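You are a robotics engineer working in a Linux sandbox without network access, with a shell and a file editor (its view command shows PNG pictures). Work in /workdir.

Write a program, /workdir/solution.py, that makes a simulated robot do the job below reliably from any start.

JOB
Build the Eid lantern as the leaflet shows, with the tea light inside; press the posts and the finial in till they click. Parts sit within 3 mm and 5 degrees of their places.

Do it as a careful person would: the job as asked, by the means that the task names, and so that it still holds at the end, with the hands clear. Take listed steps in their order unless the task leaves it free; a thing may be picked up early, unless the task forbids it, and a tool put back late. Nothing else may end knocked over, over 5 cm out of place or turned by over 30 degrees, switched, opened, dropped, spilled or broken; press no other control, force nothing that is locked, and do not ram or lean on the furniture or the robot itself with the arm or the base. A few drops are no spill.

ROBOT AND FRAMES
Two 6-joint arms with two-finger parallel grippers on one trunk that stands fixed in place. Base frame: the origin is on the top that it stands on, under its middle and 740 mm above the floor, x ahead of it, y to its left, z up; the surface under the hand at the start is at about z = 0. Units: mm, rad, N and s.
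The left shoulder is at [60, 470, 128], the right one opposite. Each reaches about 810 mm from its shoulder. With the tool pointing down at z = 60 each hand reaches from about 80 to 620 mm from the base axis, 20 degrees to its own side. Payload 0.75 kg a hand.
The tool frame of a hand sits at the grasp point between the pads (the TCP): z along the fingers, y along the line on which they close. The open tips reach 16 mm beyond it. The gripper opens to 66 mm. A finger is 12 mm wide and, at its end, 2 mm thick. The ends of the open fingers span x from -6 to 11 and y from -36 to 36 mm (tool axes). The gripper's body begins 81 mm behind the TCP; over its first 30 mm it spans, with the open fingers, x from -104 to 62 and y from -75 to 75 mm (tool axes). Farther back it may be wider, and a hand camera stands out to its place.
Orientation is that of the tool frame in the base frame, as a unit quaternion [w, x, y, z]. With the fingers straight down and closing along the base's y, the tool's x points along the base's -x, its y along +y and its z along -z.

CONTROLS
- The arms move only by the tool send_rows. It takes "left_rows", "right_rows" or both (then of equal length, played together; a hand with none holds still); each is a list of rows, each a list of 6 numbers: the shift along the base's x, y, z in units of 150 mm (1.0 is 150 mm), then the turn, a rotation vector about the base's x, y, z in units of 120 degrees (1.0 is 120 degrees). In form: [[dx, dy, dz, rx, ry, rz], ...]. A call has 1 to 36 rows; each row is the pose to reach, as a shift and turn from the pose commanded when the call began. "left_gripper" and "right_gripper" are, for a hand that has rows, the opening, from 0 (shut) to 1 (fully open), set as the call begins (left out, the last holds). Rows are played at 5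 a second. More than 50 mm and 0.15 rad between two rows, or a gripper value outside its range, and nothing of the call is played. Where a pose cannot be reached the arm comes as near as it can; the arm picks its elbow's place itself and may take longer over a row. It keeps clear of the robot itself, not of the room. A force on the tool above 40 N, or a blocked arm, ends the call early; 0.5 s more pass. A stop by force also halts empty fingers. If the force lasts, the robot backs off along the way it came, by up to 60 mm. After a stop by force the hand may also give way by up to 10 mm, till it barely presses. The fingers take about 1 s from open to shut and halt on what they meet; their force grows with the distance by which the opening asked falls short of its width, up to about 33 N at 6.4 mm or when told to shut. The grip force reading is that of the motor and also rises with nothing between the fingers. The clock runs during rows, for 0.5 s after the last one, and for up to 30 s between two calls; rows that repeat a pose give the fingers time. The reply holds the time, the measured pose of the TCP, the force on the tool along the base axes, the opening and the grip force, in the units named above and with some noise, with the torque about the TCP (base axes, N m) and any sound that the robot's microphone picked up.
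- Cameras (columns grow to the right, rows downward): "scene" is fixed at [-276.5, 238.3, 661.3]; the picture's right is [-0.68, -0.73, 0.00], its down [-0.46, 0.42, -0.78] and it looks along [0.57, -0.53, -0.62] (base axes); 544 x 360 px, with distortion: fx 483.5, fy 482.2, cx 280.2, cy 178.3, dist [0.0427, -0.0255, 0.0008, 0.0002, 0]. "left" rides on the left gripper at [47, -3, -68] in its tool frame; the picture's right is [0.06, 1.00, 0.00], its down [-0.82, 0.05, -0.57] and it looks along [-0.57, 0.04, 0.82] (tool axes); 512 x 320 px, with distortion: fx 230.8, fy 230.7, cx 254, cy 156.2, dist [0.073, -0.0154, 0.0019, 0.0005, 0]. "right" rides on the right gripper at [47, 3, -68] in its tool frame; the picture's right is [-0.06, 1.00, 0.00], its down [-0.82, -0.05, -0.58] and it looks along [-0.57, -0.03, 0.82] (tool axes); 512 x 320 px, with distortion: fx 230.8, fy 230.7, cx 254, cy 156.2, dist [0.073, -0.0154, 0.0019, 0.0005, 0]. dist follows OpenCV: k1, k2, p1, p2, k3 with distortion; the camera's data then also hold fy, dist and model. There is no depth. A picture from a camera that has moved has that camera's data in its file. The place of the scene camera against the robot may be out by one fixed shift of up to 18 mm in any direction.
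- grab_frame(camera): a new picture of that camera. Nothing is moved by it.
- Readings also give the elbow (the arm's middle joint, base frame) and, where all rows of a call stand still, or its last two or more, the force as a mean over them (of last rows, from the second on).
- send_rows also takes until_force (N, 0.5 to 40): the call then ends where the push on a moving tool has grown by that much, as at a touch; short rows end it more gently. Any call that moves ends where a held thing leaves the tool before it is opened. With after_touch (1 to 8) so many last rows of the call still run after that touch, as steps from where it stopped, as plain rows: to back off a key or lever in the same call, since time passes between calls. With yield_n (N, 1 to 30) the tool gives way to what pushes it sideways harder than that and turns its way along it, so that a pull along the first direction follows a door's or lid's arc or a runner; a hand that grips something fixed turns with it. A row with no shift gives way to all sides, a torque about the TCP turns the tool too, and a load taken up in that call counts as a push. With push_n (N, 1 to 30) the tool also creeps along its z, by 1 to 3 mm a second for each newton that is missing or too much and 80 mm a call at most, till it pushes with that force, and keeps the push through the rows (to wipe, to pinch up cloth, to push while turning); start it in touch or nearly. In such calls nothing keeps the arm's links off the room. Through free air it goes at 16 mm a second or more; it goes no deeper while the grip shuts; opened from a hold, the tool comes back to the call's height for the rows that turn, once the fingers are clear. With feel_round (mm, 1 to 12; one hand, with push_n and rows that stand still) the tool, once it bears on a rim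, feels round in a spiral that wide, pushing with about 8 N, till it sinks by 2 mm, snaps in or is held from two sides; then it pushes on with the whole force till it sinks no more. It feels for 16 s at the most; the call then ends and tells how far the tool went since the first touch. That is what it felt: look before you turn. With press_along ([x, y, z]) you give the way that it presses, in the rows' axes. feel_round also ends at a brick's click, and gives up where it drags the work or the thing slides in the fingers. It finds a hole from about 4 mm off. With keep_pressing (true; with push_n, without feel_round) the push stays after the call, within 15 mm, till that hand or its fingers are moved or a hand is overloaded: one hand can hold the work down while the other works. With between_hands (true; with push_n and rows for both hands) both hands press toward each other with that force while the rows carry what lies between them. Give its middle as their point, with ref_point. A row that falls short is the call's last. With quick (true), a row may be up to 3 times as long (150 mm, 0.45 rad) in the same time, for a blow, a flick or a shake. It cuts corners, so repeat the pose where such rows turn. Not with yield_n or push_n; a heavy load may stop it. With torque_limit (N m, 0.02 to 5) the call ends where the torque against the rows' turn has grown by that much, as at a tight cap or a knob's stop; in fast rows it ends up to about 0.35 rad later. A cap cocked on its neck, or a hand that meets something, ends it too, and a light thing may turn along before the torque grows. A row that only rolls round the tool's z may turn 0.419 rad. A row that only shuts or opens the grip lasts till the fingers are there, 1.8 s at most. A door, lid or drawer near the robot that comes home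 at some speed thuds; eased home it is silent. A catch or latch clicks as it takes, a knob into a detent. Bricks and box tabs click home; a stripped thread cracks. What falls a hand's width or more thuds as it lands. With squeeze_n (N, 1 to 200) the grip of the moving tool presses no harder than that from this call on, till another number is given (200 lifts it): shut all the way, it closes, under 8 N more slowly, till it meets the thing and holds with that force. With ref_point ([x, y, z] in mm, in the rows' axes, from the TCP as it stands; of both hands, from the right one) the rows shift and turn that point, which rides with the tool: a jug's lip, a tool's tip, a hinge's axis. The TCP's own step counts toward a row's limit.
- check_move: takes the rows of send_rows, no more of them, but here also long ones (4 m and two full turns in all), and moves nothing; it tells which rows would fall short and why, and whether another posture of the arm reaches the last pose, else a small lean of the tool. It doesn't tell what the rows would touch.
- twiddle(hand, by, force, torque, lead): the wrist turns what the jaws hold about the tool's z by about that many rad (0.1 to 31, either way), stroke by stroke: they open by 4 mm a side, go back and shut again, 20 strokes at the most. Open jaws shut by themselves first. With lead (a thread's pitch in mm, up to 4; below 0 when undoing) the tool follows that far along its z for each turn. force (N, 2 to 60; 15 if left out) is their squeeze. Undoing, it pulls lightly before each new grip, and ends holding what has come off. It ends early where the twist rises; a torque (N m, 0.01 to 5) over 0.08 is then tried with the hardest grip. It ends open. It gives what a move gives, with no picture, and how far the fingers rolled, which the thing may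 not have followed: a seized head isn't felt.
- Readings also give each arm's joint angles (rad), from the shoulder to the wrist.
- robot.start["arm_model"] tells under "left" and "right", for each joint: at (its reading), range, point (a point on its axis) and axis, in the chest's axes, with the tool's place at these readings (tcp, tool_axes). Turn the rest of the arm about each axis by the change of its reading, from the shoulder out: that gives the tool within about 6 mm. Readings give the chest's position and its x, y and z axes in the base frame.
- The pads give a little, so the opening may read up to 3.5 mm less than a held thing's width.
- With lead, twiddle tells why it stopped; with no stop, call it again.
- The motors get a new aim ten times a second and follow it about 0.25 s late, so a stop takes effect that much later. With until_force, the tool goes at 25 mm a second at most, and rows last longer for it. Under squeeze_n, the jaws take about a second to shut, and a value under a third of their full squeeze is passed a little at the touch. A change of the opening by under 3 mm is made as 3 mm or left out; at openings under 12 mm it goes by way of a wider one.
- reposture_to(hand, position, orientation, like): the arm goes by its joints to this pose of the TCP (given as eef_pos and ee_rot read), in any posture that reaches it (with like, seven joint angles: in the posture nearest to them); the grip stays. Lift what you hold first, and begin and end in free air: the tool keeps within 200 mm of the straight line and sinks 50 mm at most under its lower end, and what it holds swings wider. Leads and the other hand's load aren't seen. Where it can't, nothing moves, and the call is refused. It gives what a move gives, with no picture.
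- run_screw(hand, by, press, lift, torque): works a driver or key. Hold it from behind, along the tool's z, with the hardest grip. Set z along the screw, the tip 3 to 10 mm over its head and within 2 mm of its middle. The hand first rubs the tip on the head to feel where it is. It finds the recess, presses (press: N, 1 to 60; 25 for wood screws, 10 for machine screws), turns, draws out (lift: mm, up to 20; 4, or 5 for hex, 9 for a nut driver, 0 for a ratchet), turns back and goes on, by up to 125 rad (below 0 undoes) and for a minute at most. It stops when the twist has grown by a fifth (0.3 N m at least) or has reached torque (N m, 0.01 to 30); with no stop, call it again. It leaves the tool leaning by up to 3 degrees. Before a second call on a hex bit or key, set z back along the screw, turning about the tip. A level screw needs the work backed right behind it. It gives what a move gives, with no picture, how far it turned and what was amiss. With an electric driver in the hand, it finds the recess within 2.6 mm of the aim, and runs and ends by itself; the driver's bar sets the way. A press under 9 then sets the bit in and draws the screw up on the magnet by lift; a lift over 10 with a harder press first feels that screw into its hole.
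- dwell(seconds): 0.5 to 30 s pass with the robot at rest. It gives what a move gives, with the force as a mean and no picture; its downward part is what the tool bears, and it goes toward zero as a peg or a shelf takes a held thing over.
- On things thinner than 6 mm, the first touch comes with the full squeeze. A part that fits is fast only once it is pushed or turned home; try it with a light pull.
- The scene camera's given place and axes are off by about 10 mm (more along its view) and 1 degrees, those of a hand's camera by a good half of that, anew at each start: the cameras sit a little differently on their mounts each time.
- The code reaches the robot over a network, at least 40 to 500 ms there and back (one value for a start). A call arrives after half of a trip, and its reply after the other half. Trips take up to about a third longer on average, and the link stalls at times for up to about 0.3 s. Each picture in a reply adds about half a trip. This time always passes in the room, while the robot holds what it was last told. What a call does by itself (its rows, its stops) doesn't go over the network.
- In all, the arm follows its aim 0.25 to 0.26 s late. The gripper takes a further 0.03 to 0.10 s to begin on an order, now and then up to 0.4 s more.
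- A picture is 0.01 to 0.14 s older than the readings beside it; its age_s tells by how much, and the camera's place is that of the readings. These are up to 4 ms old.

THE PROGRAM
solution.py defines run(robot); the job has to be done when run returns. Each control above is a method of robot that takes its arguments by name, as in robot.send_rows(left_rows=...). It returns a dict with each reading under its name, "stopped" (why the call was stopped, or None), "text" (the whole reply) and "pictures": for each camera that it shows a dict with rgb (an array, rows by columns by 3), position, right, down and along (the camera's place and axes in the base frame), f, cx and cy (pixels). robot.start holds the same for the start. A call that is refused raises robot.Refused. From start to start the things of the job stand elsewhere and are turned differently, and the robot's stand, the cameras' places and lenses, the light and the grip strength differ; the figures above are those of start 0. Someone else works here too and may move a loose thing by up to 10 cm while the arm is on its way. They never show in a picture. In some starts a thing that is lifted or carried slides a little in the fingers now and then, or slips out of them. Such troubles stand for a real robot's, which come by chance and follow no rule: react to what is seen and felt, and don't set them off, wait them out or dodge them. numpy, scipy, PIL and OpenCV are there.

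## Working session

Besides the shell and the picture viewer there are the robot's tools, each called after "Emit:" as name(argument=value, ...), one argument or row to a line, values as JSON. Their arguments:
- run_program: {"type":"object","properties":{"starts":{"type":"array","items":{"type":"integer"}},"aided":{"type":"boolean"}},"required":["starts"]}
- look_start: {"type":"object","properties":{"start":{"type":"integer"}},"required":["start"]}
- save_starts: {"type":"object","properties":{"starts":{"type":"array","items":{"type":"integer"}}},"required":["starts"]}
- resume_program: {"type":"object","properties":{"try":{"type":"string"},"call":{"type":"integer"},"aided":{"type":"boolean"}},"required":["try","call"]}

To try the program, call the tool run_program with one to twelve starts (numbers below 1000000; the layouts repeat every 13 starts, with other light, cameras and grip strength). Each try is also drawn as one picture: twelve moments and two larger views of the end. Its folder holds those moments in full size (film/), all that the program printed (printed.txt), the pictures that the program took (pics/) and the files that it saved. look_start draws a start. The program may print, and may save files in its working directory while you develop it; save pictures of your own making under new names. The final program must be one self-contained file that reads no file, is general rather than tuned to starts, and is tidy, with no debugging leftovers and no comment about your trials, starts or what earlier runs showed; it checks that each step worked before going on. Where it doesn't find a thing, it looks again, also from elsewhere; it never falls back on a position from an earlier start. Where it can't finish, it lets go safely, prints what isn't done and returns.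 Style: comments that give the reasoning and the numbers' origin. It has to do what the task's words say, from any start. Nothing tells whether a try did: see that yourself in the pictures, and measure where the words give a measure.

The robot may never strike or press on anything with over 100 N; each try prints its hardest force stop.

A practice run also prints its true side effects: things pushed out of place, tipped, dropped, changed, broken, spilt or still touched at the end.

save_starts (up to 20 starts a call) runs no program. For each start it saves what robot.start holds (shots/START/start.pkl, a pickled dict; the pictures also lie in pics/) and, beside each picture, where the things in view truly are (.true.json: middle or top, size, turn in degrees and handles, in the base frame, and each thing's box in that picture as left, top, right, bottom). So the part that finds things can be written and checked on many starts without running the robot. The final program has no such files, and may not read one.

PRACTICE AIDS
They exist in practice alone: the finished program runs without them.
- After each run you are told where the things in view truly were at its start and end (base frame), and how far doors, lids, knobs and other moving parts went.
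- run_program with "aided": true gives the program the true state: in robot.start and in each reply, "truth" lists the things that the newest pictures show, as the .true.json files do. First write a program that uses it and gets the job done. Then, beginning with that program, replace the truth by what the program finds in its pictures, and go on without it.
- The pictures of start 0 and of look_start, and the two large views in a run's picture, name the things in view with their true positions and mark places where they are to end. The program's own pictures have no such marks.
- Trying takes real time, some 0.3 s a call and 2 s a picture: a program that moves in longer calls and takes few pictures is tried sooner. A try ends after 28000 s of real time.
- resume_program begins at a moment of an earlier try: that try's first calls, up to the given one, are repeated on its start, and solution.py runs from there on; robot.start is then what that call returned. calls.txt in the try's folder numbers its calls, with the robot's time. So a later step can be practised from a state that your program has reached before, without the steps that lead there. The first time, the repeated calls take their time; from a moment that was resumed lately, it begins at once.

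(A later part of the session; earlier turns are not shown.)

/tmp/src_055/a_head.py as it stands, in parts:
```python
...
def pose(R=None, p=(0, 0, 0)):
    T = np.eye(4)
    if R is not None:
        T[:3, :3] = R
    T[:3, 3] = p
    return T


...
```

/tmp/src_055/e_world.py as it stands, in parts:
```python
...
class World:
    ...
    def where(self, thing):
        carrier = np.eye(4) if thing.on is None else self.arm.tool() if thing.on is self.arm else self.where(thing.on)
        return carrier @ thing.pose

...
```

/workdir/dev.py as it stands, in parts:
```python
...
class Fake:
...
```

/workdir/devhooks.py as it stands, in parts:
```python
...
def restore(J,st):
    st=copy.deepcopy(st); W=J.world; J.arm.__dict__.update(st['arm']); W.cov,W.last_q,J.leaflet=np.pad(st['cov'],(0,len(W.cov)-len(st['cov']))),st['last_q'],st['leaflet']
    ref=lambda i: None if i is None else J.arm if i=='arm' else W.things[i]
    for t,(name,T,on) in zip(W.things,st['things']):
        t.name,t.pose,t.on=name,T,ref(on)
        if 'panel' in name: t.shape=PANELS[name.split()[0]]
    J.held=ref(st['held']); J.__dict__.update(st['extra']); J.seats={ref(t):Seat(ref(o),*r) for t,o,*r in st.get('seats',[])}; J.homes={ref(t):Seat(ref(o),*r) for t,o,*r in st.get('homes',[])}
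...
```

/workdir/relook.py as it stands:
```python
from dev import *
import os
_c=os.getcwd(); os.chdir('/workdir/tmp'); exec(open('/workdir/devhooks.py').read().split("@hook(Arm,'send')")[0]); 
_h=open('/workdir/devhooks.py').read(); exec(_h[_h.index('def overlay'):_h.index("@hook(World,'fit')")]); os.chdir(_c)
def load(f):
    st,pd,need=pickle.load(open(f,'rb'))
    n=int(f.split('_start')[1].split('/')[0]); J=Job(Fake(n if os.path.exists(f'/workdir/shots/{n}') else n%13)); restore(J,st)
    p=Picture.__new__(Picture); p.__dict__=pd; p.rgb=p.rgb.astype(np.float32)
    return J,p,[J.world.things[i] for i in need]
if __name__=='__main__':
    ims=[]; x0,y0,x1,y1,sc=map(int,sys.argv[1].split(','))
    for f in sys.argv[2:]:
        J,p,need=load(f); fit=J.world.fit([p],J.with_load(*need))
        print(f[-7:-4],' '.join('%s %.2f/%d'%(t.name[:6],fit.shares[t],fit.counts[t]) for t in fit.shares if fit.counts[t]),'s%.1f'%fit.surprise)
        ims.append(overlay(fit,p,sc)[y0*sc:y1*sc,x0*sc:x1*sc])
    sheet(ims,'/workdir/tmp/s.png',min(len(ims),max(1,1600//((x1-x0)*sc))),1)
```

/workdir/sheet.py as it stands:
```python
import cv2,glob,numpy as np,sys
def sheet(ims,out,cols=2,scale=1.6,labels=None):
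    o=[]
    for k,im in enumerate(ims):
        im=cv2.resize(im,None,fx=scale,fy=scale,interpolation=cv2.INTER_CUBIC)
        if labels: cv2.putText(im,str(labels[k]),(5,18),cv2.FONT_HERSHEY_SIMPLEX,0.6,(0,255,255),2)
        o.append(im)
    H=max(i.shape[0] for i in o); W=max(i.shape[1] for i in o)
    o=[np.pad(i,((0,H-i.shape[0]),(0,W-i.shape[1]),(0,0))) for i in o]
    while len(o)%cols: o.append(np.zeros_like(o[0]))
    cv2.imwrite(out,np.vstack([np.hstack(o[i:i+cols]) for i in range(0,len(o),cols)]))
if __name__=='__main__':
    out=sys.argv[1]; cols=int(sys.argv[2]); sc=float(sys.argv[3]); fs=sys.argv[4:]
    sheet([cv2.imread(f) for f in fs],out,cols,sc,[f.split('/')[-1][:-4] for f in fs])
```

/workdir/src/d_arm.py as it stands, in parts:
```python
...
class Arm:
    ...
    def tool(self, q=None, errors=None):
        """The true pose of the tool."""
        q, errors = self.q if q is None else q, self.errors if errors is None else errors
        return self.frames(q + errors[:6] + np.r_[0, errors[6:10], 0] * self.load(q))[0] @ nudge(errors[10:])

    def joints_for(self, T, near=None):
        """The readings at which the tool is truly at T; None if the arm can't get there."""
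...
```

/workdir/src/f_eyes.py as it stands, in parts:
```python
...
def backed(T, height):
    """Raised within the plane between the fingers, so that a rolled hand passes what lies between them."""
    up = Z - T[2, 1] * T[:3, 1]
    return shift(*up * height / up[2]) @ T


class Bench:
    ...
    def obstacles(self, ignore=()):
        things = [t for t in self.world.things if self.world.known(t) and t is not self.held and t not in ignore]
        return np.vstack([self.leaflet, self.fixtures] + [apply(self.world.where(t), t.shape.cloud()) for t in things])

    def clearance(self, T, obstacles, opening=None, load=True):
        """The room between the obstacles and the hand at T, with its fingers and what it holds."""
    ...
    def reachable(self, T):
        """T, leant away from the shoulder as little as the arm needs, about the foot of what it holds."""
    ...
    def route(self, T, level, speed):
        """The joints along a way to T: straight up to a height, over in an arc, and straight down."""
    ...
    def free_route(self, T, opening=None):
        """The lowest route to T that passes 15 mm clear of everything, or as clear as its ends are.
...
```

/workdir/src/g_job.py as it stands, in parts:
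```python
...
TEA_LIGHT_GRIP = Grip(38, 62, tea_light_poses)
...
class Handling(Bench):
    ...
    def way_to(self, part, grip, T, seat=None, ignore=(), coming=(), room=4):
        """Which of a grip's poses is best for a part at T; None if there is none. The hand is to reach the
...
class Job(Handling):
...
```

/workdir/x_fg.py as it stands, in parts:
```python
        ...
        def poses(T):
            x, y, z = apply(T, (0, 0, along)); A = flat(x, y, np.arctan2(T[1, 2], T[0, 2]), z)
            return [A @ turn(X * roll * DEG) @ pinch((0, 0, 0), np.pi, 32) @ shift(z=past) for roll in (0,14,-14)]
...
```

```bash
cd /workdir && cat src/c_shapes.py; cat src/d_arm.py
```

```text
# ---------------------------------------------------------------- the things (mm, measured in close-up pictures)

def finger_shape(side):
    """One finger in the tool frame, with its tip's inner face on y = 0: a wedge and its wide root."""
    def points(*p):
        return np.array(p, float) * (1, side, 1)
    near, far, outer = points((9.1, -0.2, 12.9), (-0.8, -0.2, 12.9), (9.1, 1.6, 12.9))
    outer_back, far_back = points((18.6, 22.6, -35), (-18.3, 4.7, -35))
    shape = Shape().line(outer, outer_back, (1, 0, -0.3), -side * Y, "black")
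    shape.line(far, far_back, (0, -side, -0.3), X, "black").line(near, far, (0, -side, -0.3), -Z, "black")
    shape.solid(points((9, 0, 12.8), (-0.7, 0, 12.8), (9, 1.5, 12.8), (-0.7, 1.5, 12.8),
                       (19.5, 5.3, -40), (19.5, 24.6, -40), (-30, 8.3, -68), (-30, 34, -68)))
    return shape.solid(points(*[(x, y, z) for x, z in ((19.5, -40), (25, -44), (27, -54), (22, -66), (0, -66))
                                for y in (6, 27)]))


FINGERS = [(side, finger_shape(side)) for side in (1, -1)]
FINGERTIP = np.array([4.2, 0, 12.9])
# The gripper's body as the task gives it, a wider part behind it up to the wrist, and the camera.
HAND = (Shape().solid(square(83, -81, 75, (-21, 0)) + square(83, -111, 75, (-21, 0)))
        .solid(square(90, -111, 80, (-20, 0)) + square(60, -230, 60))
        .solid(square(25, -52, 25, (50, 0)) + square(25, -111, 25, (50, 0))))


def fingers_in(picture, camera_in_tool, opening, wanted=False):
    return [(picture, shape, inv(camera_in_tool) @ shift(y=side * opening / 2), wanted) for side, shape in FINGERS]


def find_mount(pictures, nominal):
    """The camera's true place on the hand, from the outline of the fully open fingers.

    A fit that begins too far off settles on each finger's long edge alone, which is 55 % of the outline. So it
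    is begun from ever farther places (mm, camera axes) till both fingers are met all round."""
    def scene(x):
        return [item for p in pictures for item in fingers_in(p, nominal @ nudge(x), 66.0, True)]
    cov = np.diag(np.square([4, 4, 9] + [0.5 * DEG] * 3))
    places = itertools.product((0, -7, 7), (0, -6, 6, -12, 12), (0, -12, 12, -24, 24))
    for place in sorted(places, key=lambda p: np.linalg.norm(np.divide(p, (4, 4, 9)))):
        fit = Fit(scene, cov, [*place, 0, 0, 0], 30)
        if np.reshape(list(fit.found.values()), (-1, len(FINGERS))).mean(0).min() > 0.75:
            return nominal @ nudge(fit.x)
    raise Trouble("the hand's camera does not show the fingers")


BASE_TOP, BOARD_TOP = 18.0, 8.0
SOCKETS = [shift(42 * sx, 42 * sy, BASE_TOP) for sx, sy in ((1, 1), (1, -1), (-1, 1), (-1, -1))]
POST_LENGTH, PEG_LENGTH = 100.0, 12.0
POST_TOP = BASE_TOP + POST_LENGTH
PANEL_WIDTH, PANEL_HEIGHT, PANEL_THICKNESS = 75.0, 97.0, 2.0
TEA_LIGHT_HEIGHT, RING_HEIGHT = 16.0, 4.0
COLLAR_TOP, EAVE_DEPTH, FINIAL_PEG = 62.0, 7.0, 9.8
RACK_DEPTH = 13.0
RACK_POSTS = [shift(x, y, 21) for y in (-40, -95) for x in (28, -28)]
RACK_PANELS = [shift(0, y, 8) for y in (12, 46, 80, 114)]


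def base_shape():
    shape = Shape().stack([square(57, 0), square(57, BASE_TOP)], [None, "green", "green"])
    for socket in SOCKETS:
        mouth = apply(socket, square(7.1, 0))
        for a, b in zip(mouth, np.roll(mouth, -1, 0)):
            shape.line(a, b, Z, np.cross(unit(b - a), Z), "green")
    top = BASE_TOP + RING_HEIGHT
    ring = [circle(23.1, BASE_TOP), circle(23.1, top), circle(19.8, top), circle(19.8, BASE_TOP)]
    shape.stack(ring, [None, "gold", "gold", "gold", None], hides=False)
    shape.patch("green", np.vstack([border(square(52, BASE_TOP)), circle(31, BASE_TOP)]))
    shape.patch("green", border(square(66, BASE_TOP / 2)), -1)
    return shape.patch("gold", circle(21.5, top), 0.7).patch("gold", circle(8, top), -0.5).lying(90 * DEG)


def post_shape():
    """16 mm square with a groove 3 wide and 4 deep in each face, on a wooden peg; the origin is at its shoulder."""
    face = np.array([(7.9, -7.9, 0), (7.9, -1.5, 0), (4, -1.5, 0), (4, 1.5, 0), (7.9, 1.5, 0)])
    outline = np.vstack([apply(turn(Z * k * np.pi / 2), face) for k in range(4)])
    shape = Shape(0.65).stack([outline, outline + POST_LENGTH * Z], ["gold"] * 3, hides=False)
    for half, at in [(4, (0, 0))] + [(3.2, (4.7 * sx, 4.7 * sy)) for sx in (1, -1) for sy in (1, -1)]:
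        shape.solid(square(half, 0, at=at) + square(half, POST_LENGTH, at=at))
    shape.patch("gold", [(x, y, 25) for x in range(-30, 31, 5) for y in (-4, 0, 4)]).lying(np.pi)
    return shape.stack([square(6, -PEG_LENGTH), square(6, 0)], ["wood", "wood", None])


def rack_shape():
    """A felt board with two wooden blocks, one for the posts and one for the panels."""
    shape = Shape().stack([square(62.5, z, 135) for z in (0, 7.7)], [None, "wood", "felt"])
    blocks = [(44.8, (0, -67.5)), (63.9, (0, 63))]
    for half, at in blocks:
        shape.stack([square(45.9, z, half, at) for z in (7.7, 21)], ["wood"] * 3)
    shape.patch("felt", np.vstack([border(square(55, 7.7, 129)), border(square(40, 7.7, 8, (0, -122)))]))
    shape.patch("felt", border(square(71, 4, 143)), -1)
    shape.patch("felt", np.vstack([border(square(36, 21, half - 9, at)) for half, at in blocks]), -1)
    return shape.patch("gold", np.vstack([apply(at, square(4, 50)) for at in RACK_POSTS]), 0.3)


def board_shape():
    """The felt board on which the small parts came, with a wooden holder."""
    shape = Shape(0.4).stack([square(75, z, 115) for z in (0, BOARD_TOP)], [None, "wood", "felt"])
    shape.stack([square(17.5, z, at=(40, -85)) for z in (BOARD_TOP, 20)], ["wood"] * 3)
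    shape.patch("felt", border(square(69, BOARD_TOP, 109))).patch("felt", border(square(83, 4, 123)), -1)
    return shape.patch("felt", border(square(10, 20, at=(40, -85))), -0.3)


def panel_shape(colour):
    """Printed on both faces (x across, z up from its foot), with white cut edges."""
    low, high = (square(PANEL_WIDTH / 2, z, PANEL_THICKNESS / 2) for z in (0, PANEL_HEIGHT))
    walls = [([low[i], low[(i + 1) % 4], high[(i + 1) % 4], high[i]], ("card" if i % 2 else colour))
             for i in range(4)]
    return Shape(0.3, 7.0).mesh(walls + [(low[::-1], "card"), (high, "card")], True).solid(low + high)


def tea_light_shape():
    top = TEA_LIGHT_HEIGHT
    shape = Shape().stack([circle(19, 0), circle(19, top)], ["white"] * 3, creases=True)
    flame = [circle(r, z, 12) for r, z in ((2.5, top), (4.4, 22), (4.2, 27), (0.7, 35.7))]
    shape.stack(flame, [None, "gold", "gold", "gold", None])
    shape.patch("white", np.vstack([circle(11, top), circle(15, top)])).patch("white", circle(29, top / 2), -1)
    return shape.patch("gold", circle(1.5, 25, 4), 0.3).lying(0)


def roof_shape():
    """A green pyramid with a gold collar round the finial's hole. Its gold eave fits over the posts
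    like a lid, with 1.5 mm of play."""
    shape = Shape().stack([square(57, 0), square(57, 11), square(53.1, 11), square(15.5, 42.5)],
                          [None, "gold", "gold", "green", None], creases=True)
    collar = [circle(14.1, 42.5), circle(14.1, COLLAR_TOP), circle(4.2, COLLAR_TOP), circle(4.2, 52)]
    shape.stack(collar, ["green", "gold", "gold", "any", None], hides=False, creases=True)
    shape.solid(np.vstack(collar[:2]))
    shape.patch("gold", circle(9, COLLAR_TOP)).patch("gold", border(square(55, 11)), 0.5)
    return shape.patch("green", border(square(46, 17))).patch("green", border(square(64, 11)), -1).lying(90 * DEG)


def finial_shape():
    """A round-tipped peg under a barrel, and on it a crescent in the x-z plane; the origin is at its shoulder."""
    profile = ((1.5, -9.8), (3.2, -8.4), (4, -6), (4, 0), (9, 0), (9, 13.5), (3, 16.5))
    shape = Shape(0.45).stack([circle(r, z, 20) for r, z in profile], ["gold"] * 7 + [None])
    outer = [(11.7 * np.sin(a), 28 - 11.7 * np.cos(a)) for a in np.linspace(-126, 126, 17) * DEG]
    inner = [(9 * np.sin(a), 32.8 - 9 * np.cos(a)) for a in np.linspace(-103, 103, 17) * DEG]
    # Each ring is one cut across the crescent, from horn to horn.
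    cuts = [[(xo, -1.5, zo), (xo, 1.5, zo), (xi, 1.5, zi), (xi, -1.5, zi)] for (xo, zo), (xi, zi) in zip(outer, inner)]
    shape.stack(cuts, ["gold"] * 18)
    # It lies with its crescent level, toward +x and 2 degrees down.
    shape.patch("gold", [(x, y, 13) for x in (2, 7, 12) for y in (-5, 0, 5)] + [(19, y, 10) for y in (-4, 0, 4)])
    shape.patch("gold", [(x, y, 10) for x in (-5, 24, 29) for y in ((0,) if x < 0 else (-9.5, 9.5))], 0.3)
    shape.patch("gold", border(square(32, 8, 18, (12, 0))), -1.5)
    level = pose(np.array([Y, Z, X]).T, (0, 0, 9.4))
    # After a fall the crescent may also stand on its rim, 6 degrees up.
    rest, on_rim = level @ turn(X * 2 * DEG), level @ turn(X * -6 * DEG) @ turn(Z * 90 * DEG)
    about_face = flat(22, 0, np.pi)
    return shape.lying(2 * np.pi, rest, [about_face @ rest, on_rim, about_face @ on_rim])


BASE, POST, RACK, TEA_LIGHT = base_shape(), post_shape(), rack_shape(), tea_light_shape()
BOARD, ROOF, FINIAL = board_shape(), roof_shape(), finial_shape()
PANELS = {colour: panel_shape(colour) for colour in ("purple", "green")}


# ---------------------------------------------------------------- the arm

class Trouble(Exception):
    """A step did not work; the text says what was seen or felt."""


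class Lost(Exception):
    """A part has left the fingers, or is not seen where it was put."""


    """A thing is not found from any view, so there is no use in trying on."""


def about_z(angle):
    c, s = np.cos(angle), np.sin(angle)
    return np.array([[c, -s, 0], [s, c, 0], [0, 0, 1]])


def about_y(angle):
    c, s = np.cos(angle), np.sin(angle)
    return np.array([[c, 0, s], [0, 1, 0], [-s, 0, c]])


def aimed(heading, lean=0.0, roll=0.0):
    """Fingers down, the camera looking toward `heading`; `lean` swings the tips that way, `roll` sideways."""
    return pose(about_z(heading)) @ turn(X * roll) @ pose(about_y(np.pi - lean))


def eased(rows):
    """Shares of a way for about that many full-speed rows, starting and ending gently."""
    n = int(np.ceil(rows))
    weights = np.ones(max(n, 1)) if n < 3 else np.r_[0.3, 0.7, np.ones(n - 2), 0.7, 0.3]
    return np.cumsum(weights) / weights.sum()


class Arm:
    """One arm: waist, shoulder, elbow, forearm roll, wrist pitch and wrist roll, all 0 when it points up.

    Poses handed in and out are true ones: the readings corrected by `errors`, which the pictures teach.
    """

    # A joint comes to rest off its aim by droop and by friction against the way it came, each with a
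    # part that grows with the joint's load. These are first guesses (rad); every free move refines them.
    LAG = np.array([[0, -6, 0, 0], [3, 3, 13, -13], [0, 0, 9, -7], [-1, -2, 0, 0], [2, -3, 0, 0], [0, -4, 0, 0]]) * 1e-3
    LAG_SPREAD = np.array([3, 3, 5, 4]) * 1e-3
    LAG_SCATTER = 2.5e-3
    # N m per rad, from pressing on the table.
    STIFFNESS = np.array([43, 265, 227, 78, 37, 10.4])
    # Joint zero errors (6), sag of joints 2 to 5 under their load (4), the hand's seat (6).
    ERROR_SPREAD = np.r_[0.2 * DEG, [1.5 * DEG] * 2, [3 * DEG] * 3, [0.6 * DEG] * 4, 1.5, 1.5, 2.5, [0.3 * DEG] * 3]

    def __init__(self, robot, side):
        self.robot, self.side = robot, side
        model = robot.start["arm_model"][side]
        _, shoulder, _, elbow, _, wrist, _ = np.array(model["point"])
        self.shoulder = shoulder + robot.start["chest position"]
        self.upper, self.fore = np.linalg.norm(elbow - shoulder), np.linalg.norm(wrist - elbow)
        self.hand = np.linalg.norm(model["tcp"] - wrist)
        outward = unit((wrist - shoulder) * (1, 1, 0))
        self.crook = np.arctan2((elbow - shoulder) @ outward, (elbow - shoulder)[2]) - model["at"][1]
        # Kept 0.08 rad off the stops, and off the straight elbow, where the arm loses its way out.
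        self.limits = np.delete(model["range"], 2, 0) + (0.08, -0.08)
        self.limits[2, 0] = 0.5
        self.errors = np.zeros(len(self.ERROR_SPREAD))
        self.lag, self.lag_cov = self.LAG.copy(), np.tile(np.diag(self.LAG_SPREAD ** 2), (6, 1, 1))
        self.way = np.zeros(6)
        self._take(robot.start)
        self.aim = self.q.copy()
        self.gains, self.mount, self._mounts = 1.0, None, []
        self.clicks, self.stopped, self.holding, self.adrift = 0, None, 0, True
        self.barred = []

    # ---- kinematics

    def frames(self, q):
        """The read pose of the tool, the joints' axes and a point on each."""
        waist = about_z(q[0])
        elbow = self.shoulder + waist @ about_y(q[1] + self.crook)[:, 2] * self.upper
        forearm = waist @ about_y(q[1] + q[2])
        wrist = elbow + forearm[:, 2] * self.fore
        rolled = forearm @ about_z(q[3])
        R = rolled @ about_y(q[4]) @ about_z(q[5])
        axes = np.array([Z, waist[:, 1], waist[:, 1], forearm[:, 2], rolled[:, 1], R[:, 2]])
        points = np.array([self.shoulder, self.shoulder, elbow, wrist, wrist, wrist])
        return pose(R, wrist + R[:, 2] * self.hand), axes, points

    def load(self, q):
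        """The weight's torque on each joint, as the lever of the hand's middle over 300 mm."""
        T, axes, points = self.frames(q)
        arms = T[:3, 3] - 100 * T[:3, 2] - points
        return (axes[:, 1] * arms[:, 0] - axes[:, 0] * arms[:, 1]) / 300 * (0, 1, 1, 1, 1, 0)

    def inverse(self, T):
        """The joints for a read pose, with the wrist bent the way that it is; None if out of reach."""
        x, y, z = T[:3, 3] - T[:3, 2] * self.hand - self.shoulder
        span, a, b = np.linalg.norm((x, y, z)), self.upper, self.fore
        if not abs(a - b) < span < a + b:
            return None
        waist, slant = np.arctan2(y, x), np.arctan2(np.hypot(x, y), z)
        shoulder = slant - np.arccos((a * a + span * span - b * b) / (2 * a * span)) - self.crook
        forearm = slant + np.arccos((b * b + span * span - a * a) / (2 * b * span))
        W = (about_z(waist) @ about_y(forearm)).T @ T[:3, :3]
        s = np.copysign(1, self.posture[5])
        return np.array([waist, shoulder, forearm - shoulder, np.arctan2(s * W[1, 2], s * W[0, 2]),
                         s * tilt_of(W), np.arctan2(s * W[2, 1], -s * W[2, 0])])

    def tool(self, q=None, errors=None):
        """The true pose of the tool."""
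        q, errors = self.q if q is None else q, self.errors if errors is None else errors
        return self.frames(q + errors[:6] + np.r_[0, errors[6:10], 0] * self.load(q))[0] @ nudge(errors[10:])

    def joints_for(self, T, near=None):
        """The readings at which the tool is truly at T; None if the arm can't get there."""
        q = self.q if near is None else near
        for _ in range(4):
            q = self.inverse(T @ inv(self.tool(q)) @ self.frames(q)[0])
            if q is None:
                return None
        # With the wrist nearly straight, its two rolling joints would have to swing wildly.
        return q if ((q > self.limits[:, 0]) & (q < self.limits[:, 1])).all() and abs(q[4]) > 0.3 else None

    def balks_at(self, q):
        """Whether the robot has declined to go near these joints; 0.25 rad is some 40 mm of the hand's way."""
        return any(np.linalg.norm(q - barred) < 0.25 for barred in self.barred)

    # ---- moving

    def _take(self, reply):
        w, x, y, z = reply[self.side + "_ee_rot"]
        self.read = pose(Rotation.from_quat([x, y, z, w]).as_matrix(), reply[self.side + "_eef_pos"])
        self.posture = [float(angle) for angle in reply[self.side + "_joint angles"]]
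        self.q = self.inverse(self.read)
        self.opening = reply[self.side + "_opening"]
        self.force = np.array(reply.get(self.side + "_mean force", reply[self.side + "_ft_force"]))

    def wake(self):
        """Rows count from the commanded pose, which is unknown at the start and after a stop. One small
        absolute move, in free air, makes it known. Where that is refused, the lag learns the offset."""
        T = shift(z=10) @ self.read
        if self.adrift and self.inverse(T) is not None:
            x, y, z, w = Rotation.from_matrix(T[:3, :3]).as_quat()
            with contextlib.suppress(self.robot.Refused):
                self._take(self.robot.reposture_to(hand=self.side, position=T[:3, 3].tolist(),
                                                   orientation=[w, x, y, z], like=self.posture))
                self.aim, self.way = self.inverse(T), np.zeros(6)
        self.adrift = False

    def send(self, aims, opening=None, **options):
        """Play joint aims as rows. Returns False if the robot ended the call early."""
        if opening is not None:
            options[self.side + "_gripper"] = float(np.clip(opening / 66, 0, 1))
            self.holding = 0
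        aims = self._filled(aims)
        for first in range(0, len(aims), 36):
            begin, chunk = self.frames(self.aim)[0], aims[first:first + 36]
            rows = [(gap(begin, self.frames(aim)[0]) / np.repeat([150, 120 * DEG], 3)).tolist() for aim in chunk]
            try:
                reply = self.robot.send_rows(**{self.side + "_rows": rows}, **options)
            except self.robot.Refused as refusal:
                raise Trouble(f"a move was refused ({refusal})")
            self._take(reply)
            heard = reply["text"].partition("heard")[2]
            self.clicks += heard.count("snap") + heard.count("click") - heard.count("pop")
            self.stopped, self.aim = reply["stopped"], np.array(chunk[-1])
            if "out of reach" in reply["text"]:
                self.stopped = self.stopped or "out of reach"
                self.barred.append(self.q)
            if self.stopped:
                self.aim, self.way, self.adrift = self.q.copy(), np.zeros(6), True
            if self.opening < self.holding / 3:
                self.holding = 0
                raise Lost("the part has left the fingers")
            if self.stopped:
                return False
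        return True

    def _filled(self, aims):
        """Put rows in between where two aims are farther apart than a row may be (50 mm, 0.15 rad)."""
        rows, last = [], self.aim
        for aim in aims:
            step = gap(self.frames(last)[0], self.frames(aim)[0])
            shares = np.linalg.norm(step[:3]) / 46, np.linalg.norm(step[3:]) / 0.14, abs(aim - last).max() / 0.2
            n = int(max(shares)) + 1
            rows += [last + (aim - last) * k / n for k in range(1, n + 1)]
            last = aim
        return rows

    def _terms(self, q, way):
        load = self.load(q)
        return np.c_[np.ones(6), way, load, way * abs(load)]

    def lag_at(self, q, way):
        return (self.lag * self._terms(q, way)).sum(1)

    def follow(self, path, opening=None, free=True):
        """Lead the joints through `path`, each aim ahead by what that joint needs in its direction."""
        aims, last, way, run = [], self.q, self.way.copy(), np.zeros(6)
        for q in path:
            # A joint is turned round only for 1.5 mrad or more; less is lost in the scatter.
            going = (np.abs(q - last) > 1.5e-3) | ((q - last) * way > 0)
            now = np.where(going, np.sign(q - last), way)
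            run = np.where(now == way, run, 0) + going * np.abs(q - last)
            way, last = now, np.where(going, q, last)
            aims.append(last - self.lag_at(last, way))
        self.way = way
        if not self.send(aims + aims[-1:], opening):
            return False
        terms = self._terms(self.q, way)
        surprise = self.q - self.aim - self.lag_at(self.q, way)
        for j in np.flatnonzero((run > 0.015) & (np.abs(surprise) < 0.02) & (free and not self.adrift)):
            gain = self.lag_cov[j] @ terms[j] / (terms[j] @ self.lag_cov[j] @ terms[j] + self.LAG_SCATTER ** 2)
            self.lag[j] += gain * surprise[j]
            self.lag_cov[j] += 0.002 * np.diag(self.LAG_SPREAD ** 2) - np.outer(gain, terms[j] @ self.lag_cov[j])
        return True

    def arc_to(self, goal, speed=45.0, start=None):
        """The joints along a way to the joints `goal`, all turning at once, at up to `speed` mm a row."""
        start = self.q if start is None else start
        probe = [self.frames(start + (goal - start) * s)[0] for s in np.linspace(0, 1, 9)]
        steps = np.array([gap(a, b) for a, b in zip(probe, probe[1:])])
        shifts, turns = np.linalg.norm(steps[:, :3], axis=1), np.linalg.norm(steps[:, 3:], axis=1)
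        return [start + (goal - start) * s for s in eased(8 * max(shifts.max() / speed, turns.max() / 0.135))]

    def line_to(self, T, speed=20.0, start=None):
        """The joints along a straight way to T; None if the arm can't keep to it."""
        path = [self.q if start is None else start]
        here = self.tool(path[0])
        step = gap(here, T)
        for s in eased(max(np.linalg.norm(step[:3]) / speed, np.linalg.norm(step[3:]) / 0.1)):
            path.append(self.joints_for(moved(here, step * s), path[-1]))
            if path[-1] is None:
                return None
        return path[1:]

    def straight(self, T, speed=20.0, opening=None, free=True):
        path = self.line_to(T, speed)
        if path is None:
            raise Trouble(f"the hand cannot reach {T[:3, 3].round()}")
        return self.follow(path, opening, free)

    def inch(self, down, aside=(0, 0), rows=1):
        """A small step down, and as far aside as shoulder and elbow can go without turning round.

        Turns of the commanded pose arrive in lumps of about 10 mrad and a joint that turns round is
        uncertain by a millimetre, while a plain shift with loaded joints is followed to 0.4 mm."""
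        command = self.frames(self.aim)[0]
        outward = about_z(self.q[0])[:, 0]
        across = np.cross(Z, outward)
        aside = np.r_[aside, 0]

        def change(step):
            return self.inverse(shift(*step) @ command) - self.aim
        sinking, reaching = change(-Z * down)[1:3], change(outward * (aside @ outward))[1:3]
        share = min([1.0] + [-0.9 * s / r for s, r in zip(sinking, reaching) if s * r < 0])
        step = -Z * down + outward * (aside @ outward) * share
        sideways = aside @ across
        if abs(sideways) > 0.25:
            way = self.way.copy()
            way[0] = np.sign(sideways)
            slack = abs(self.q - self.aim - self.lag_at(self.q, way))[0] if way[0] != self.way[0] else 0
            radius = (command[:3, 3] - self.shoulder) @ outward
            step, self.way = step + across * (sideways + 0.8 * way[0] * slack * radius), way
        return self.send([self.aim + change(step * k / rows) for k in range(1, rows + 1)] + [self.aim + change(step)])

    def funnel(self, point, goal, step=3.0, give=2.5):
        """Sink till `point` (tool frame) is at `goal`, steering on the way; returns whether it got there.

        Free steps come out a quarter short at worst, and their force varies by 3 N. So it counts as held up
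        once the force has grown by 7 N, or by 2 N with the steps short by `give` mm more."""
        missing, behind, least = goal - apply(self.tool(), point), 0, self.force[2]
        for _ in range(int(-missing[2] / (0.75 * step)) + 5):
            down = min(step, -missing[2])
            if down < 0.6:
                return True
            if not self.inch(down, 0.9 * missing[:2], 1 + int(down / 5)):
                break
            before, missing = missing[2], goal - apply(self.tool(), point)
            behind, least = max(behind + 0.75 * down - (missing[2] - before), 0), min(least, self.force[2])
            if self.force[2] - least > (2 if behind > give else 7):
                break
        return False

    def push(self, point, newtons):
        """Press straight down through `point` (tool frame). A shift of the command would also push
        sideways, so each joint is aimed past its reading by just the torque that the force needs."""
        _, axes, points = self.frames(self.q)
        torque = np.cross(axes, apply(self.read, point) - points) @ (-Z * newtons) / 1000
        self.way = np.where(np.abs(torque) > 0.05 * newtons, np.sign(torque), 0)
        aim = self.q - self.lag_at(self.q, self.way) + torque / self.STIFFNESS
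        return self.send([(self.aim + aim) / 2, aim, aim, aim])

    def relax(self, ramp=2):
        """Take the force off without moving: each aim goes to the middle of its joint's slack."""
        self.way = np.zeros(6)
        aim = self.q - self.lag_at(self.q, self.way)
        return self.send(list(np.linspace(self.aim, aim, ramp + 1)[1:]) + [aim])

    def grip(self, opening):
        """The fingers take a second from open to shut, and may begin half a second late."""
        self.send([self.aim] * (3 + int(5 * abs(opening - self.opening) / 66)), opening)
        self.holding = 0 if opening else self.opening

    # ---- seeing

    def look(self):
        """A picture from this hand, with the joints at which it was taken."""
        picture = Picture(self.robot.grab_frame(camera=self.side)["pictures"][self.side], self.gains)
        # The camera's pose is given with more digits than the tool's, so it tells the joints better.
        self._mounts.append(six(inv(self.read) @ picture.read))
        self.nominal_mount = nudge(np.mean(self._mounts, 0))
        self.q = picture.q = self.inverse(picture.read @ inv(self.nominal_mount))
        picture.opening = self.opening
        return picture

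    def camera(self, picture, errors=None):
        return self.tool(picture.q, errors) @ self.mount
```

```bash
cd /workdir && for s in 108 109 113; do echo == $s; grep -n "!!\|found\|checkpoint" runs/057_start$s/log.txt | cut -c1-200 | tail -32; done; ls runs | tail -30
```

```text
== 108
10:== checkpoint survey call 12 t 16.5
11:== checkpoint 00 call 12 t 16.5
21: 22   !! SLIDE finial [ 3.21 -0.98 -1.39  0.97  4.32 -3.5 ]
32:== checkpoint 01 call 31 t 61.9
60:== checkpoint 02 call 58 t 105.6
89:== checkpoint 03 call 86 t 150.4
117:== checkpoint 04 call 113 t 191.7
145:== checkpoint 05 call 140 t 236.2
158:   !! DROP tea light 14 28 held [  96.69 -162.01  145.1 ] [-1.29 -2.98 39.46]
159:   !! true [([297.0, -664.0, 18.0], -32.0, 0)]
162:155   !! SEARCH tea light
165:   found tea light [ 289.64 -667.7     1.54    0.36    0.14   -0.  ]
166:   !! search ends tea light (array([ 290., -668.,    2.]), 0) true [([297.0, -664.0, 18.0], -32.0, 0)]
187:   !! Trouble there is no free way to [ 358. -600.   77.]
188:   !! SHOVE tea light [ 355. -600.    0.]
189:   !! Trouble there is no free way to [ 332. -615.   53.]
190:   !! SHOVE tea light [ 355. -600.    0.]
191:   !! Trouble there is no free way to [ 332. -615.   53.]
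192:   !! SHOVE tea light [ 355. -600.    0.]
193:   !! Trouble there is no free way to [ 332. -615.   53.]
194:   !! SHOVE tea light [ 355. -600.    0.]
195:   !! Trouble there is no free way to [ 332. -615.   53.]
196:   !! SHOVE tea light [ 355. -600.    0.]
197:   !! Trouble there is no free way to [ 332. -615.   53.]
209:    log('   !! SHOVE',part.name,part.pose[:3,3]); old(s,part); log('   shoved to',part.pose[:3,3])
218:== checkpoint fail call 180 t 320.8
== 109
605:   !! search ends tea light (array([462., -19.,  12.]), 0) true [([255.0, -195.0, 36.0], -10.0, 0)]
606:   !! Trouble the tea light could not be gripped
607:   !! SHOVE tea light [462.34 -18.86  11.87]
620:709   !! SEARCH tea light
624:   !! Trouble there is no free way to [587. -25. 250.]
625:   !! Trouble there is no free way to [523.  86. 250.]
626:   !! Trouble there is no free way to [395.  86. 250.]
637:   found tea light [461.91 -19.89  12.16  -0.06   0.27  -0.  ]
638:   !! search ends tea light (array([462., -20.,  12.]), 0) true [([255.0, -195.0, 36.0], -10.0, 0)]
643:737   !! SEARCH tea light
647:   !! Trouble there is no free way to [526.  91. 250.]
648:   !! Trouble there is no free way to [398.  91. 250.]
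659:   found tea light [460.98 -21.62  12.55   0.07   0.09  -0.  ]
660:   !! search ends tea light (array([461., -22.,  13.]), 0) true [([255.0, -195.0, 36.0], -10.0, 0)]
664:765   !! SEARCH tea light
668:   !! Trouble there is no free way to [525.  89. 250.]
669:   !! Trouble there is no free way to [397.  89. 250.]
680:   found tea light [462.04 -19.11   9.82   0.06   0.23  -0.  ]
681:   !! search ends tea light (array([462., -19.,  10.]), 0) true [([255.0, -195.0, 36.0], -10.0, 0)]
685:793   !! SEARCH tea light
689:   !! Trouble there is no free way to [526.  92. 250.]
690:   !! Trouble there is no free way to [398.  92. 250.]
702:   found tea light [ 239.03 -180.99   18.51    0.78   -0.2    -0.  ]
703:   !! search ends tea light (array([ 239., -181.,   19.]), 1) true [([255.0, -195.0, 36.0], -10.0, 0)]
710:825   !! SEARCH tea light
723:   found tea light [465.11 -10.46   4.33   0.2    0.13  -0.  ]
724:   !! search ends tea light (array([465., -10.,   4.]), 0) true [([255.0, -195.0, 36.0], -10.0, 0)]
725:   !! Trouble the tea light could not be gripped
726:   !! SHOVE tea light [465.11 -10.46   4.33]
727:   !! Trouble there is no free way to [461.  16.  56.]
739:    log('   !! SHOVE',part.name,part.pose[:3,3]); old(s,part); log('   shoved to',part.pose[:3,3])
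748:== checkpoint fail call 849 t 1830.2
== 113
166:   !! Trouble the hand finds no way to take the tea light
167:   !! SHOVE tea light [ 524.46 -185.99   11.16]
168:167   !! SEARCH tea light
169:   found tea light [ 522.69 -190.09   12.1     0.      0.      0.  ]
170:   !! search ends tea light (array([ 523., -190.,   12.]), 0) true [([331.0, -241.0, 38.0], 90.0, 8)]
172:   !! Trouble the hand finds no way to take the tea light
173:   !! SHOVE tea light [ 522.69 -190.09   12.1 ]
174:168   !! SEARCH tea light
175:   found tea light [ 522.28 -185.34   11.43    0.06    0.11   -0.  ]
176:   !! search ends tea light (array([ 522., -185.,   11.]), 0) true [([331.0, -241.0, 38.0], 90.0, 8)]
178:   !! Trouble the hand finds no way to take the tea light
179:   !! SHOVE tea light [ 522.28 -185.34   11.43]
180:169   !! SEARCH tea light
181:   found tea light [ 520.51 -240.75   12.79   -0.08    0.23   -0.  ]
182:   !! search ends tea light (array([ 521., -241.,   13.]), 0) true [([331.0, -241.0, 38.0], 90.0, 8)]
184:   !! Trouble the hand finds no way to take the tea light
185:   !! SHOVE tea light [ 520.51 -240.75   12.79]
186:170   !! SEARCH tea light
187:   found tea light [ 519.84 -185.83   11.49   -0.01    0.     -0.  ]
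188:   !! search ends tea light (array([ 520., -186.,   11.]), 0) true [([331.0, -241.0, 38.0], 90.0, 8)]
190:   !! Trouble the hand finds no way to take the tea light
191:   !! SHOVE tea light [ 519.84 -185.83   11.49]
192:171   !! SEARCH tea light
193:   found tea light [516.96 -18.32  10.35   0.24   0.36  -0.  ]
194:   !! search ends tea light (array([517., -18.,  10.]), 0) true [([331.0, -241.0, 38.0], 90.0, 8)]
199:174   !! SEARCH tea light
203:   !! Trouble there is no free way to [581.  93. 250.]
204:   !! Trouble there is no free way to [453.  93. 250.]
213:   found tea light [ 517.35 -185.28   12.2     0.04    0.42    0.  ]
214:   !! search ends tea light (array([ 517., -185.,   12.]), 0) true [([331.0, -241.0, 38.0], 90.0, 8)]
215:   !! Trouble the hand finds no way to take the tea light
236:== checkpoint fail call 196 t 313.5
055_start1003
055_start1004
055_start1005
055_start1006
055_start1007
055_start1008
055_start1009
055_start1010
055_start1011
055_start1012
056_start100
056_start1004
056_start101
056_start102
056_start103
056_start104
056_start105
056_start95
056_start96
056_start97
056_start98
056_start99
057_start106
057_start107
057_start108
057_start109
057_start110
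057_start111
057_start112
057_start113
```

```bash
cd /workdir && cat dev.py; ls; ls runs/057_start113 | head -30; ls runs/057_start113/pics | head; ls runs/057_start113/pics | wc -l; sed -n 150,166p runs/057_start113/log.txt | cut -c1-220; sed -n 158,190p runs/057_start108/log.txt | cut -c1-200
```

```text
import glob, pickle, sys, json
for f in sorted(glob.glob('/workdir/src/*.py')):
    exec(compile(open(f).read(), f, 'exec'))
np.set_printoptions(precision=2, suppress=True, linewidth=200)
from sheet import sheet
def qmat(q): return Rotation.from_quat([q[1],q[2],q[3],q[0]]).as_matrix()
def draw(fit, pic, scale=3, crop=None, gamma=0.75):
    im=(255*np.clip(pic.rgb/255,0,1)**gamma).astype(np.uint8)[:,:,::-1]
    im=cv2.resize(im,None,fx=scale,fy=scale,interpolation=cv2.INTER_CUBIC)
    for i,m in fit.marks.items():
        if m.picture is not pic or not len(m.points): continue
        T=fit.items[i][2]
        g,w=m.choose(T,1.5); uv=pic.project(apply(T,m.points))
        for p,ww in zip(uv,w):
            c=tuple(int(v) for v in ((p+0.5)*scale-0.5)*16)
            cv2.circle(im,c,16,(0,255,0) if ww>0.15 else (0,0,255),-1,cv2.LINE_AA,4)
    if crop is not None:
        x0,y0,x1,y1=[int(c*scale) for c in crop]; im=im[y0:y1,x0:x1]
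    return im
def resid(fit):
    out=[]
    for i,m in fit.marks.items():
        T=fit.items[i][2]; g,w=m.choose(T,1.5); r=g; k=w>0.15
        out.append(r[k])
    r=np.concatenate(out); return float(np.sqrt(np.mean(r**2))) if len(r) else 0
class Fake:
    def __init__(s,n): s.start=pickle.load(open(f'/workdir/shots/{n}/start.pkl','rb'))
def survey_data(n):
    f=sorted(glob.glob(f'/workdir/runs/01[23]_start{n}/out.pkl'))[-1]
    return pickle.load(open(f,'rb'))
def setup(n,D=None):
    D=survey_data(n) if D is None else D
    R=Arm(Fake(n),'right')
    R.gains=table_gains([d['data']['rgb'] for d in D[:5]])
    P=[]
    for d in D:
        class G:
            def grab_frame(s,camera): return {'pictures':{'right':d['data']}}
        R.robot=G(); R.read=d['read']; R.q=d['q']; R.opening=d['opening']
        P.append(R.look())
    R.mount,share=find_mount(P[:2],R.nominal_mount)
    tr={}
    for d in D:
        for t in d['truth']: tr[(t['name'],tuple(t['centre']))]=t
    return R,P,list(tr.values()),share
def tpose(tr,name): 
    t=[t for t in tr if name in t['name']][0]; return t
__pycache__
build.sh
dev.py
devhooks.py
ed.py
ev.sh
geofit.py
kin.py
layouts.py
m_base.py
m_common.py
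m_finger.py
m_joint.py
m_joint2.py
m_joint3.py
m_joint4.py
m_kin.py
m_lag.py
m_rack.py
m_roof.py
mc.py
mc2.py
pics
pix.py
plot.py
relook.py
res.sh
runs
sheet.py
shots
slides.py
solution.py
src
start0
t1.py
t10.py
t11.py
t12.py
t13.py
t14.py
t15.py
t16.py
t17.py
t2.py
t3.py
t4.py
t5.py
t6.py
t7.py
t8.py
t9.py
t_click.py
t_cover.py
t_dir.py
t_err.py
t_fall.py
t_fin.py
t_fin2.py
t_find.py
t_fs.py
t_guard.py
t_lean.py
t_mount.py
t_mount2.py
t_mount3.py
t_p.py
t_p2.py
t_rough.py
t_sh.py
t_sl.py
t_stand.py
t_stand2.py
t_up.py
t_wall.py
t_wall2.py
t_wall3.py
t_wall4.py
tmp
x_all.py
x_drop.py
x_fall.py
x_fg.py
x_fin.py
x_joint.py
x_only.py
x_pan.py
x_pdrop.py
x_pdrop2.py
x_pfall.py
x_pop.py
x_posts.py
x_press.py
x_res.py
x_roof.py
x_roof2.py
x_survey.py
x_t.py
x_tea.py
calls.txt
cp_00.pkl
cp_01.pkl
cp_02.pkl
cp_03.pkl
cp_04.pkl
cp_05.pkl
cp_fail.pkl
cp_survey.pkl
film
film.png
fit_012.jpg
fit_014.jpg
fit_016.jpg
fit_023.jpg
fit_025.jpg
fit_034.jpg
fit_041.jpg
fit_043.jpg
fit_050.jpg
fit_052.jpg
fit_060.jpg
fit_066.jpg
fit_068.jpg
fit_075.jpg
fit_077.jpg
fit_086.jpg
fit_092.jpg
fit_094.jpg
fit_101.jpg
000_left.json
000_left.png
000_right.json
000_right.png
000_scene.json
000_scene.png
004_right.json
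004_right.png
007_right.json
007_right.png
132
141  221.9 rise     tool [ 362.1 -217.9  240.5] F [-2.2 -1.2 -1.8] o0.0  
142  224.5 travel   tool [ 380.2 -219.3  269.8] F [-3.9 -2.4 -2.5] o65.5  
144  226.7 travel   tool [ 270.  -219.7  279.2] F [2.8 1.8 1.4] o65.5  
146  229.6 travel   tool [ 489.4 -219.   249.1] F [-5.1 -3.7 -2. ] o65.5  
148  232.1 travel   tool [ 422.2 -108.1  249.6] F [1.7 1.2 1. ] o65.5  
150  234.4 travel   tool [ 295.1 -107.6  249. ] F [3.3 3.4 1.7] o65.5  
152  236.9 travel   tool [ 232.  -218.7  249.5] F [1.5 2.2 1.6] o65.5  
154  239.5 travel   tool [ 296.2 -329.3  250.2] F [0.5 1.7 2. ] o65.5  
156  241.9 travel   tool [ 424.3 -329.9  249.9] F [-3.8 -1.8 -1.7] o65.5  
158  247.4 travel   tool [ 330.3 -299.7  279.8] F [1.4 1.4 1.9] o65.5  
160  252.3 travel   tool [ 400.2 -121.2  239.7] F [-3.  -4.2 -3.1] o65.5  
162  255.0 travel   tool [289.6 -99.7 259.6] F [1.5 3.9 0.6] o65.5  
164  257.9 travel   tool [ 219.7 -328.3  289.6] F [0.5 1.2 1.1] o65.5  
166  262.2 travel   tool [ 151.3 -218.5  280.9] F [-0.5 -0.9 -1.8] o65.5  
   found tea light [ 524.46 -185.99   11.16    0.01    0.11   -0.  ]
   !! search ends tea light (array([ 524., -186.,   11.]), 0) true [([331.0, -241.0, 38.0], 90.0, 8)]
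   !! Trouble the hand finds no way to take the tea light
   !! DROP tea light 14 28 held [  96.69 -162.01  145.1 ] [-1.29 -2.98 39.46]
   !! true [([297.0, -664.0, 18.0], -32.0, 0)]
154  264.0 grip     held [  96.08 -162.46  145.01] [-1.29 -2.86 39.46] F [ 1.5  0.3 -0.2] o0.0  
155  266.0 rise     tool [ 366.4 -364.9  207.7] F [ 0.4 -0.4 -1.6] o0.0  
155   !! SEARCH tea light
157  268.2 rise     tool [ 366.1 -365.5  240.5] F [-0.4  0.4 -2.2] o0.0  
158  270.9 travel   tool [ 301.4 -399.6  280.3] F [-3.  -0.5 -1.3] o65.9  
   found tea light [ 289.64 -667.7     1.54    0.36    0.14   -0.  ]
   !! search ends tea light (array([ 290., -668.,    2.]), 0) true [([297.0, -664.0, 18.0], -32.0, 0)]
160  278.1 travel   tool [ 290.  -661.6   80.8] F [1.2 0.5 0.3] o56.0  
161   look tea li 0.92/74 s1.6   -> tool [ 291.  -663.    81.7]
162  280.6 straight tool [ 289.7 -660.5   37.7] F [0.4 0.6 0.5] o56.0  
163   look tea li 0.78/161 s2.2   -> tool [ 290.3 -661.    37.5]
164  282.4 straight tool [ 290.1 -660.4   24.9] F [ 0.4 -0.3  1.9] o56.0  
165  283.6 inch     tool [ 290.5 -662.    21.4] F [1.1 0.3 1.8] o56.0  
166  284.9 inch     tool [ 291.  -662.3   19.5] F [ 0.5 -0.1  0.6] o56.0  
167  287.5 grip     tool [ 291.  -662.4   19.3] F [0.6 0.  3.4] o35.5  
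168  289.5 straight held [  42.72 -467.99   22.47] [ 1.42 -0.1   3.32] F [ 0.   0.7 -1.8] o35.7  
170  307.4 travel   held [ 100.7  -396.57   23.46] [ 0.32  0.11 39.66] F [-0.9  0.5  1.1] o35.7  
171   look tea li 0.57/166 s0.8  grip [ 0.26 -0.02  0.29  0.18  0.14 -0.15] -> held [ 101.19 -397.08   23.18] [ 0.44  0.23 39.74]
172  309.7 straight held [ 101.58 -396.86    7.85] [ 0.08  0.08 39.47] F [ 1.3 -0.2  1.2] o35.7  
173  310.9 inch     held [ 101.61 -396.73    4.03] [ 0.2   0.1  39.49] F [ 0.7 -0.4  1.2] o35.7  
174  312.1 inch     held [ 101.94 -396.64    1.15] [ 0.16  0.11 39.89] F [0.9 0.7 1.5] o35.7  
175  313.3 inch     held [ 101.33 -396.57   -0.75] [ 0.17  0.08 39.79] F [ 0.8 -0.4  2.7] o35.7  
176  314.5 inch     held [ 101.58 -396.89   -0.94] [ 0.17  0.01 39.93] F [-1.   1.1  7.7] o35.7  
177  315.7 inch     held [ 101.82 -397.22   -1.22] [ 0.14 -0.1  40.  ] F [-0.8  2.2 11.3] o35.7  
178  317.1 relax    held [ 101.83 -397.37   -0.9 ] [ 0.03 -0.18 40.13] F [-0.2  0.5  2.7] o35.7  
179  318.7 grip     held [ 102.03 -397.36   -0.8 ] [ 0.03 -0.18 40.13] F [-0.6  0.1  0.2] o46.7  
180  320.8 rise     tool [ 359.3 -597.4   62.8] F [-0.9  0.4 -1.8] o46.7  
   !! Trouble there is no free way to [ 358. -600.   77.]
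   !! SHOVE tea light [ 355. -600.    0.]
   !! Trouble there is no free way to [ 332. -615.   53.]
   !! SHOVE tea light [ 355. -600.    0.]
```

```bash
cd /workdir && cat > t_d.py <<'E'
from relook import *
J=Job(Fake(108%13)); restore(J,pickle.load(open('runs/057_start108/cp_fail.pkl','rb')))
L=J.tea_light; a=J.arm
k=J.way_to(L,TEA_LIGHT_GRIP,J.world.where(L)); T=J.reachable(backed(TEA_LIGHT_GRIP.poses(J.world.where(L))[k],60))
ob=J.obstacles()
print('wall',J.fixtures[-1],'q',a.q,'goal q',a.joints_for(T),'clear',J.clearance(a.tool(),ob,62),J.clearance(T,ob,62))
for level in (70,150,250,350):
    p=J.route(T,level,10); print(level, p and min(J.clearance(a.tool(q),ob,62) for q in p))
hub=J.reachable(pose(a.tool()[:3,:3],(300,-380,280))); p=J.free_route(hub); print(p is not None)
a.q=p[-1]; print(J.free_route(T,62) is not None)
E
python3 t_d.py; cat t_find.py | head -50; ls runs/056_start100/*.pkl | head -20
```

```text
wall [ 675.  -697.5  475. ] q [-0.14  0.33  1.83 -0.41  1.48  2.53] goal q [-0.41  0.01  2.06  0.04  1.05 -0.41] clear 16.73586724344341 15.118669999999995
70 -8.238778306339555
150 -9.31012710646118
250 -12.533730362052012
350 -10.806691600296546
True
True
from relook import *
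import glob,time
# re-run find for the finial on saved far pictures
def pic_from(J,f):
    d=json.load(open(f[:-4]+'.json')); d['rgb']=cv2.imread(f)[:,:,::-1]
    p=Picture(d,J.arm.gains); p.q=J.arm.inverse(p.read@inv(J.arm.nominal_mount)); p.opening=66.; return p
for look,pics in (('look_358',['399_right']),('look_358',['401_right']),('look_358',['399_right','401_right']),('look_385',['427_right']),('look_385',['443_right']),('look_341',['383_right'])):
    J,p,need=load('runs/036_start22/%s.pkl'%look); J.held=None
    P=[pic_from(J,'runs/036_start22/pics/%s.png'%n) for n in pics]
    fits=[]; old=J.world.fit
    def fit(*a,**k):
        f=old(*a,**k); fits.append((round(f.shares[J.finial],2),f.counts[J.finial],round(f.quality[0],2))); return f
    J.world.fit=fit; t=time.time()
    ok=J.find(J.finial,P); T=J.finial.pose
    print(pics,ok,None if T is None else (apply(T,(0,0,15)),'axis',T[:3,2],'crescent',T[:3,0]),[tuple(map(float,f)) for f in fits if f[1]][:10],round(time.time()-t,1))
runs/056_start100/cp_00.pkl
runs/056_start100/cp_01.pkl
runs/056_start100/cp_02.pkl
runs/056_start100/cp_03.pkl
runs/056_start100/cp_04.pkl
runs/056_start100/cp_05.pkl
runs/056_start100/cp_06.pkl
runs/056_start100/cp_07.pkl
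runs/056_start100/cp_08.pkl
runs/056_start100/cp_09.pkl
runs/056_start100/cp_10.pkl
runs/056_start100/cp_11.pkl
runs/056_start100/cp_12.pkl
runs/056_start100/cp_survey.pkl
runs/056_start100/look_014.pkl
runs/056_start100/look_016.pkl
runs/056_start100/look_023.pkl
runs/056_start100/look_025.pkl
runs/056_start100/look_034.pkl
runs/056_start100/look_041.pkl
```

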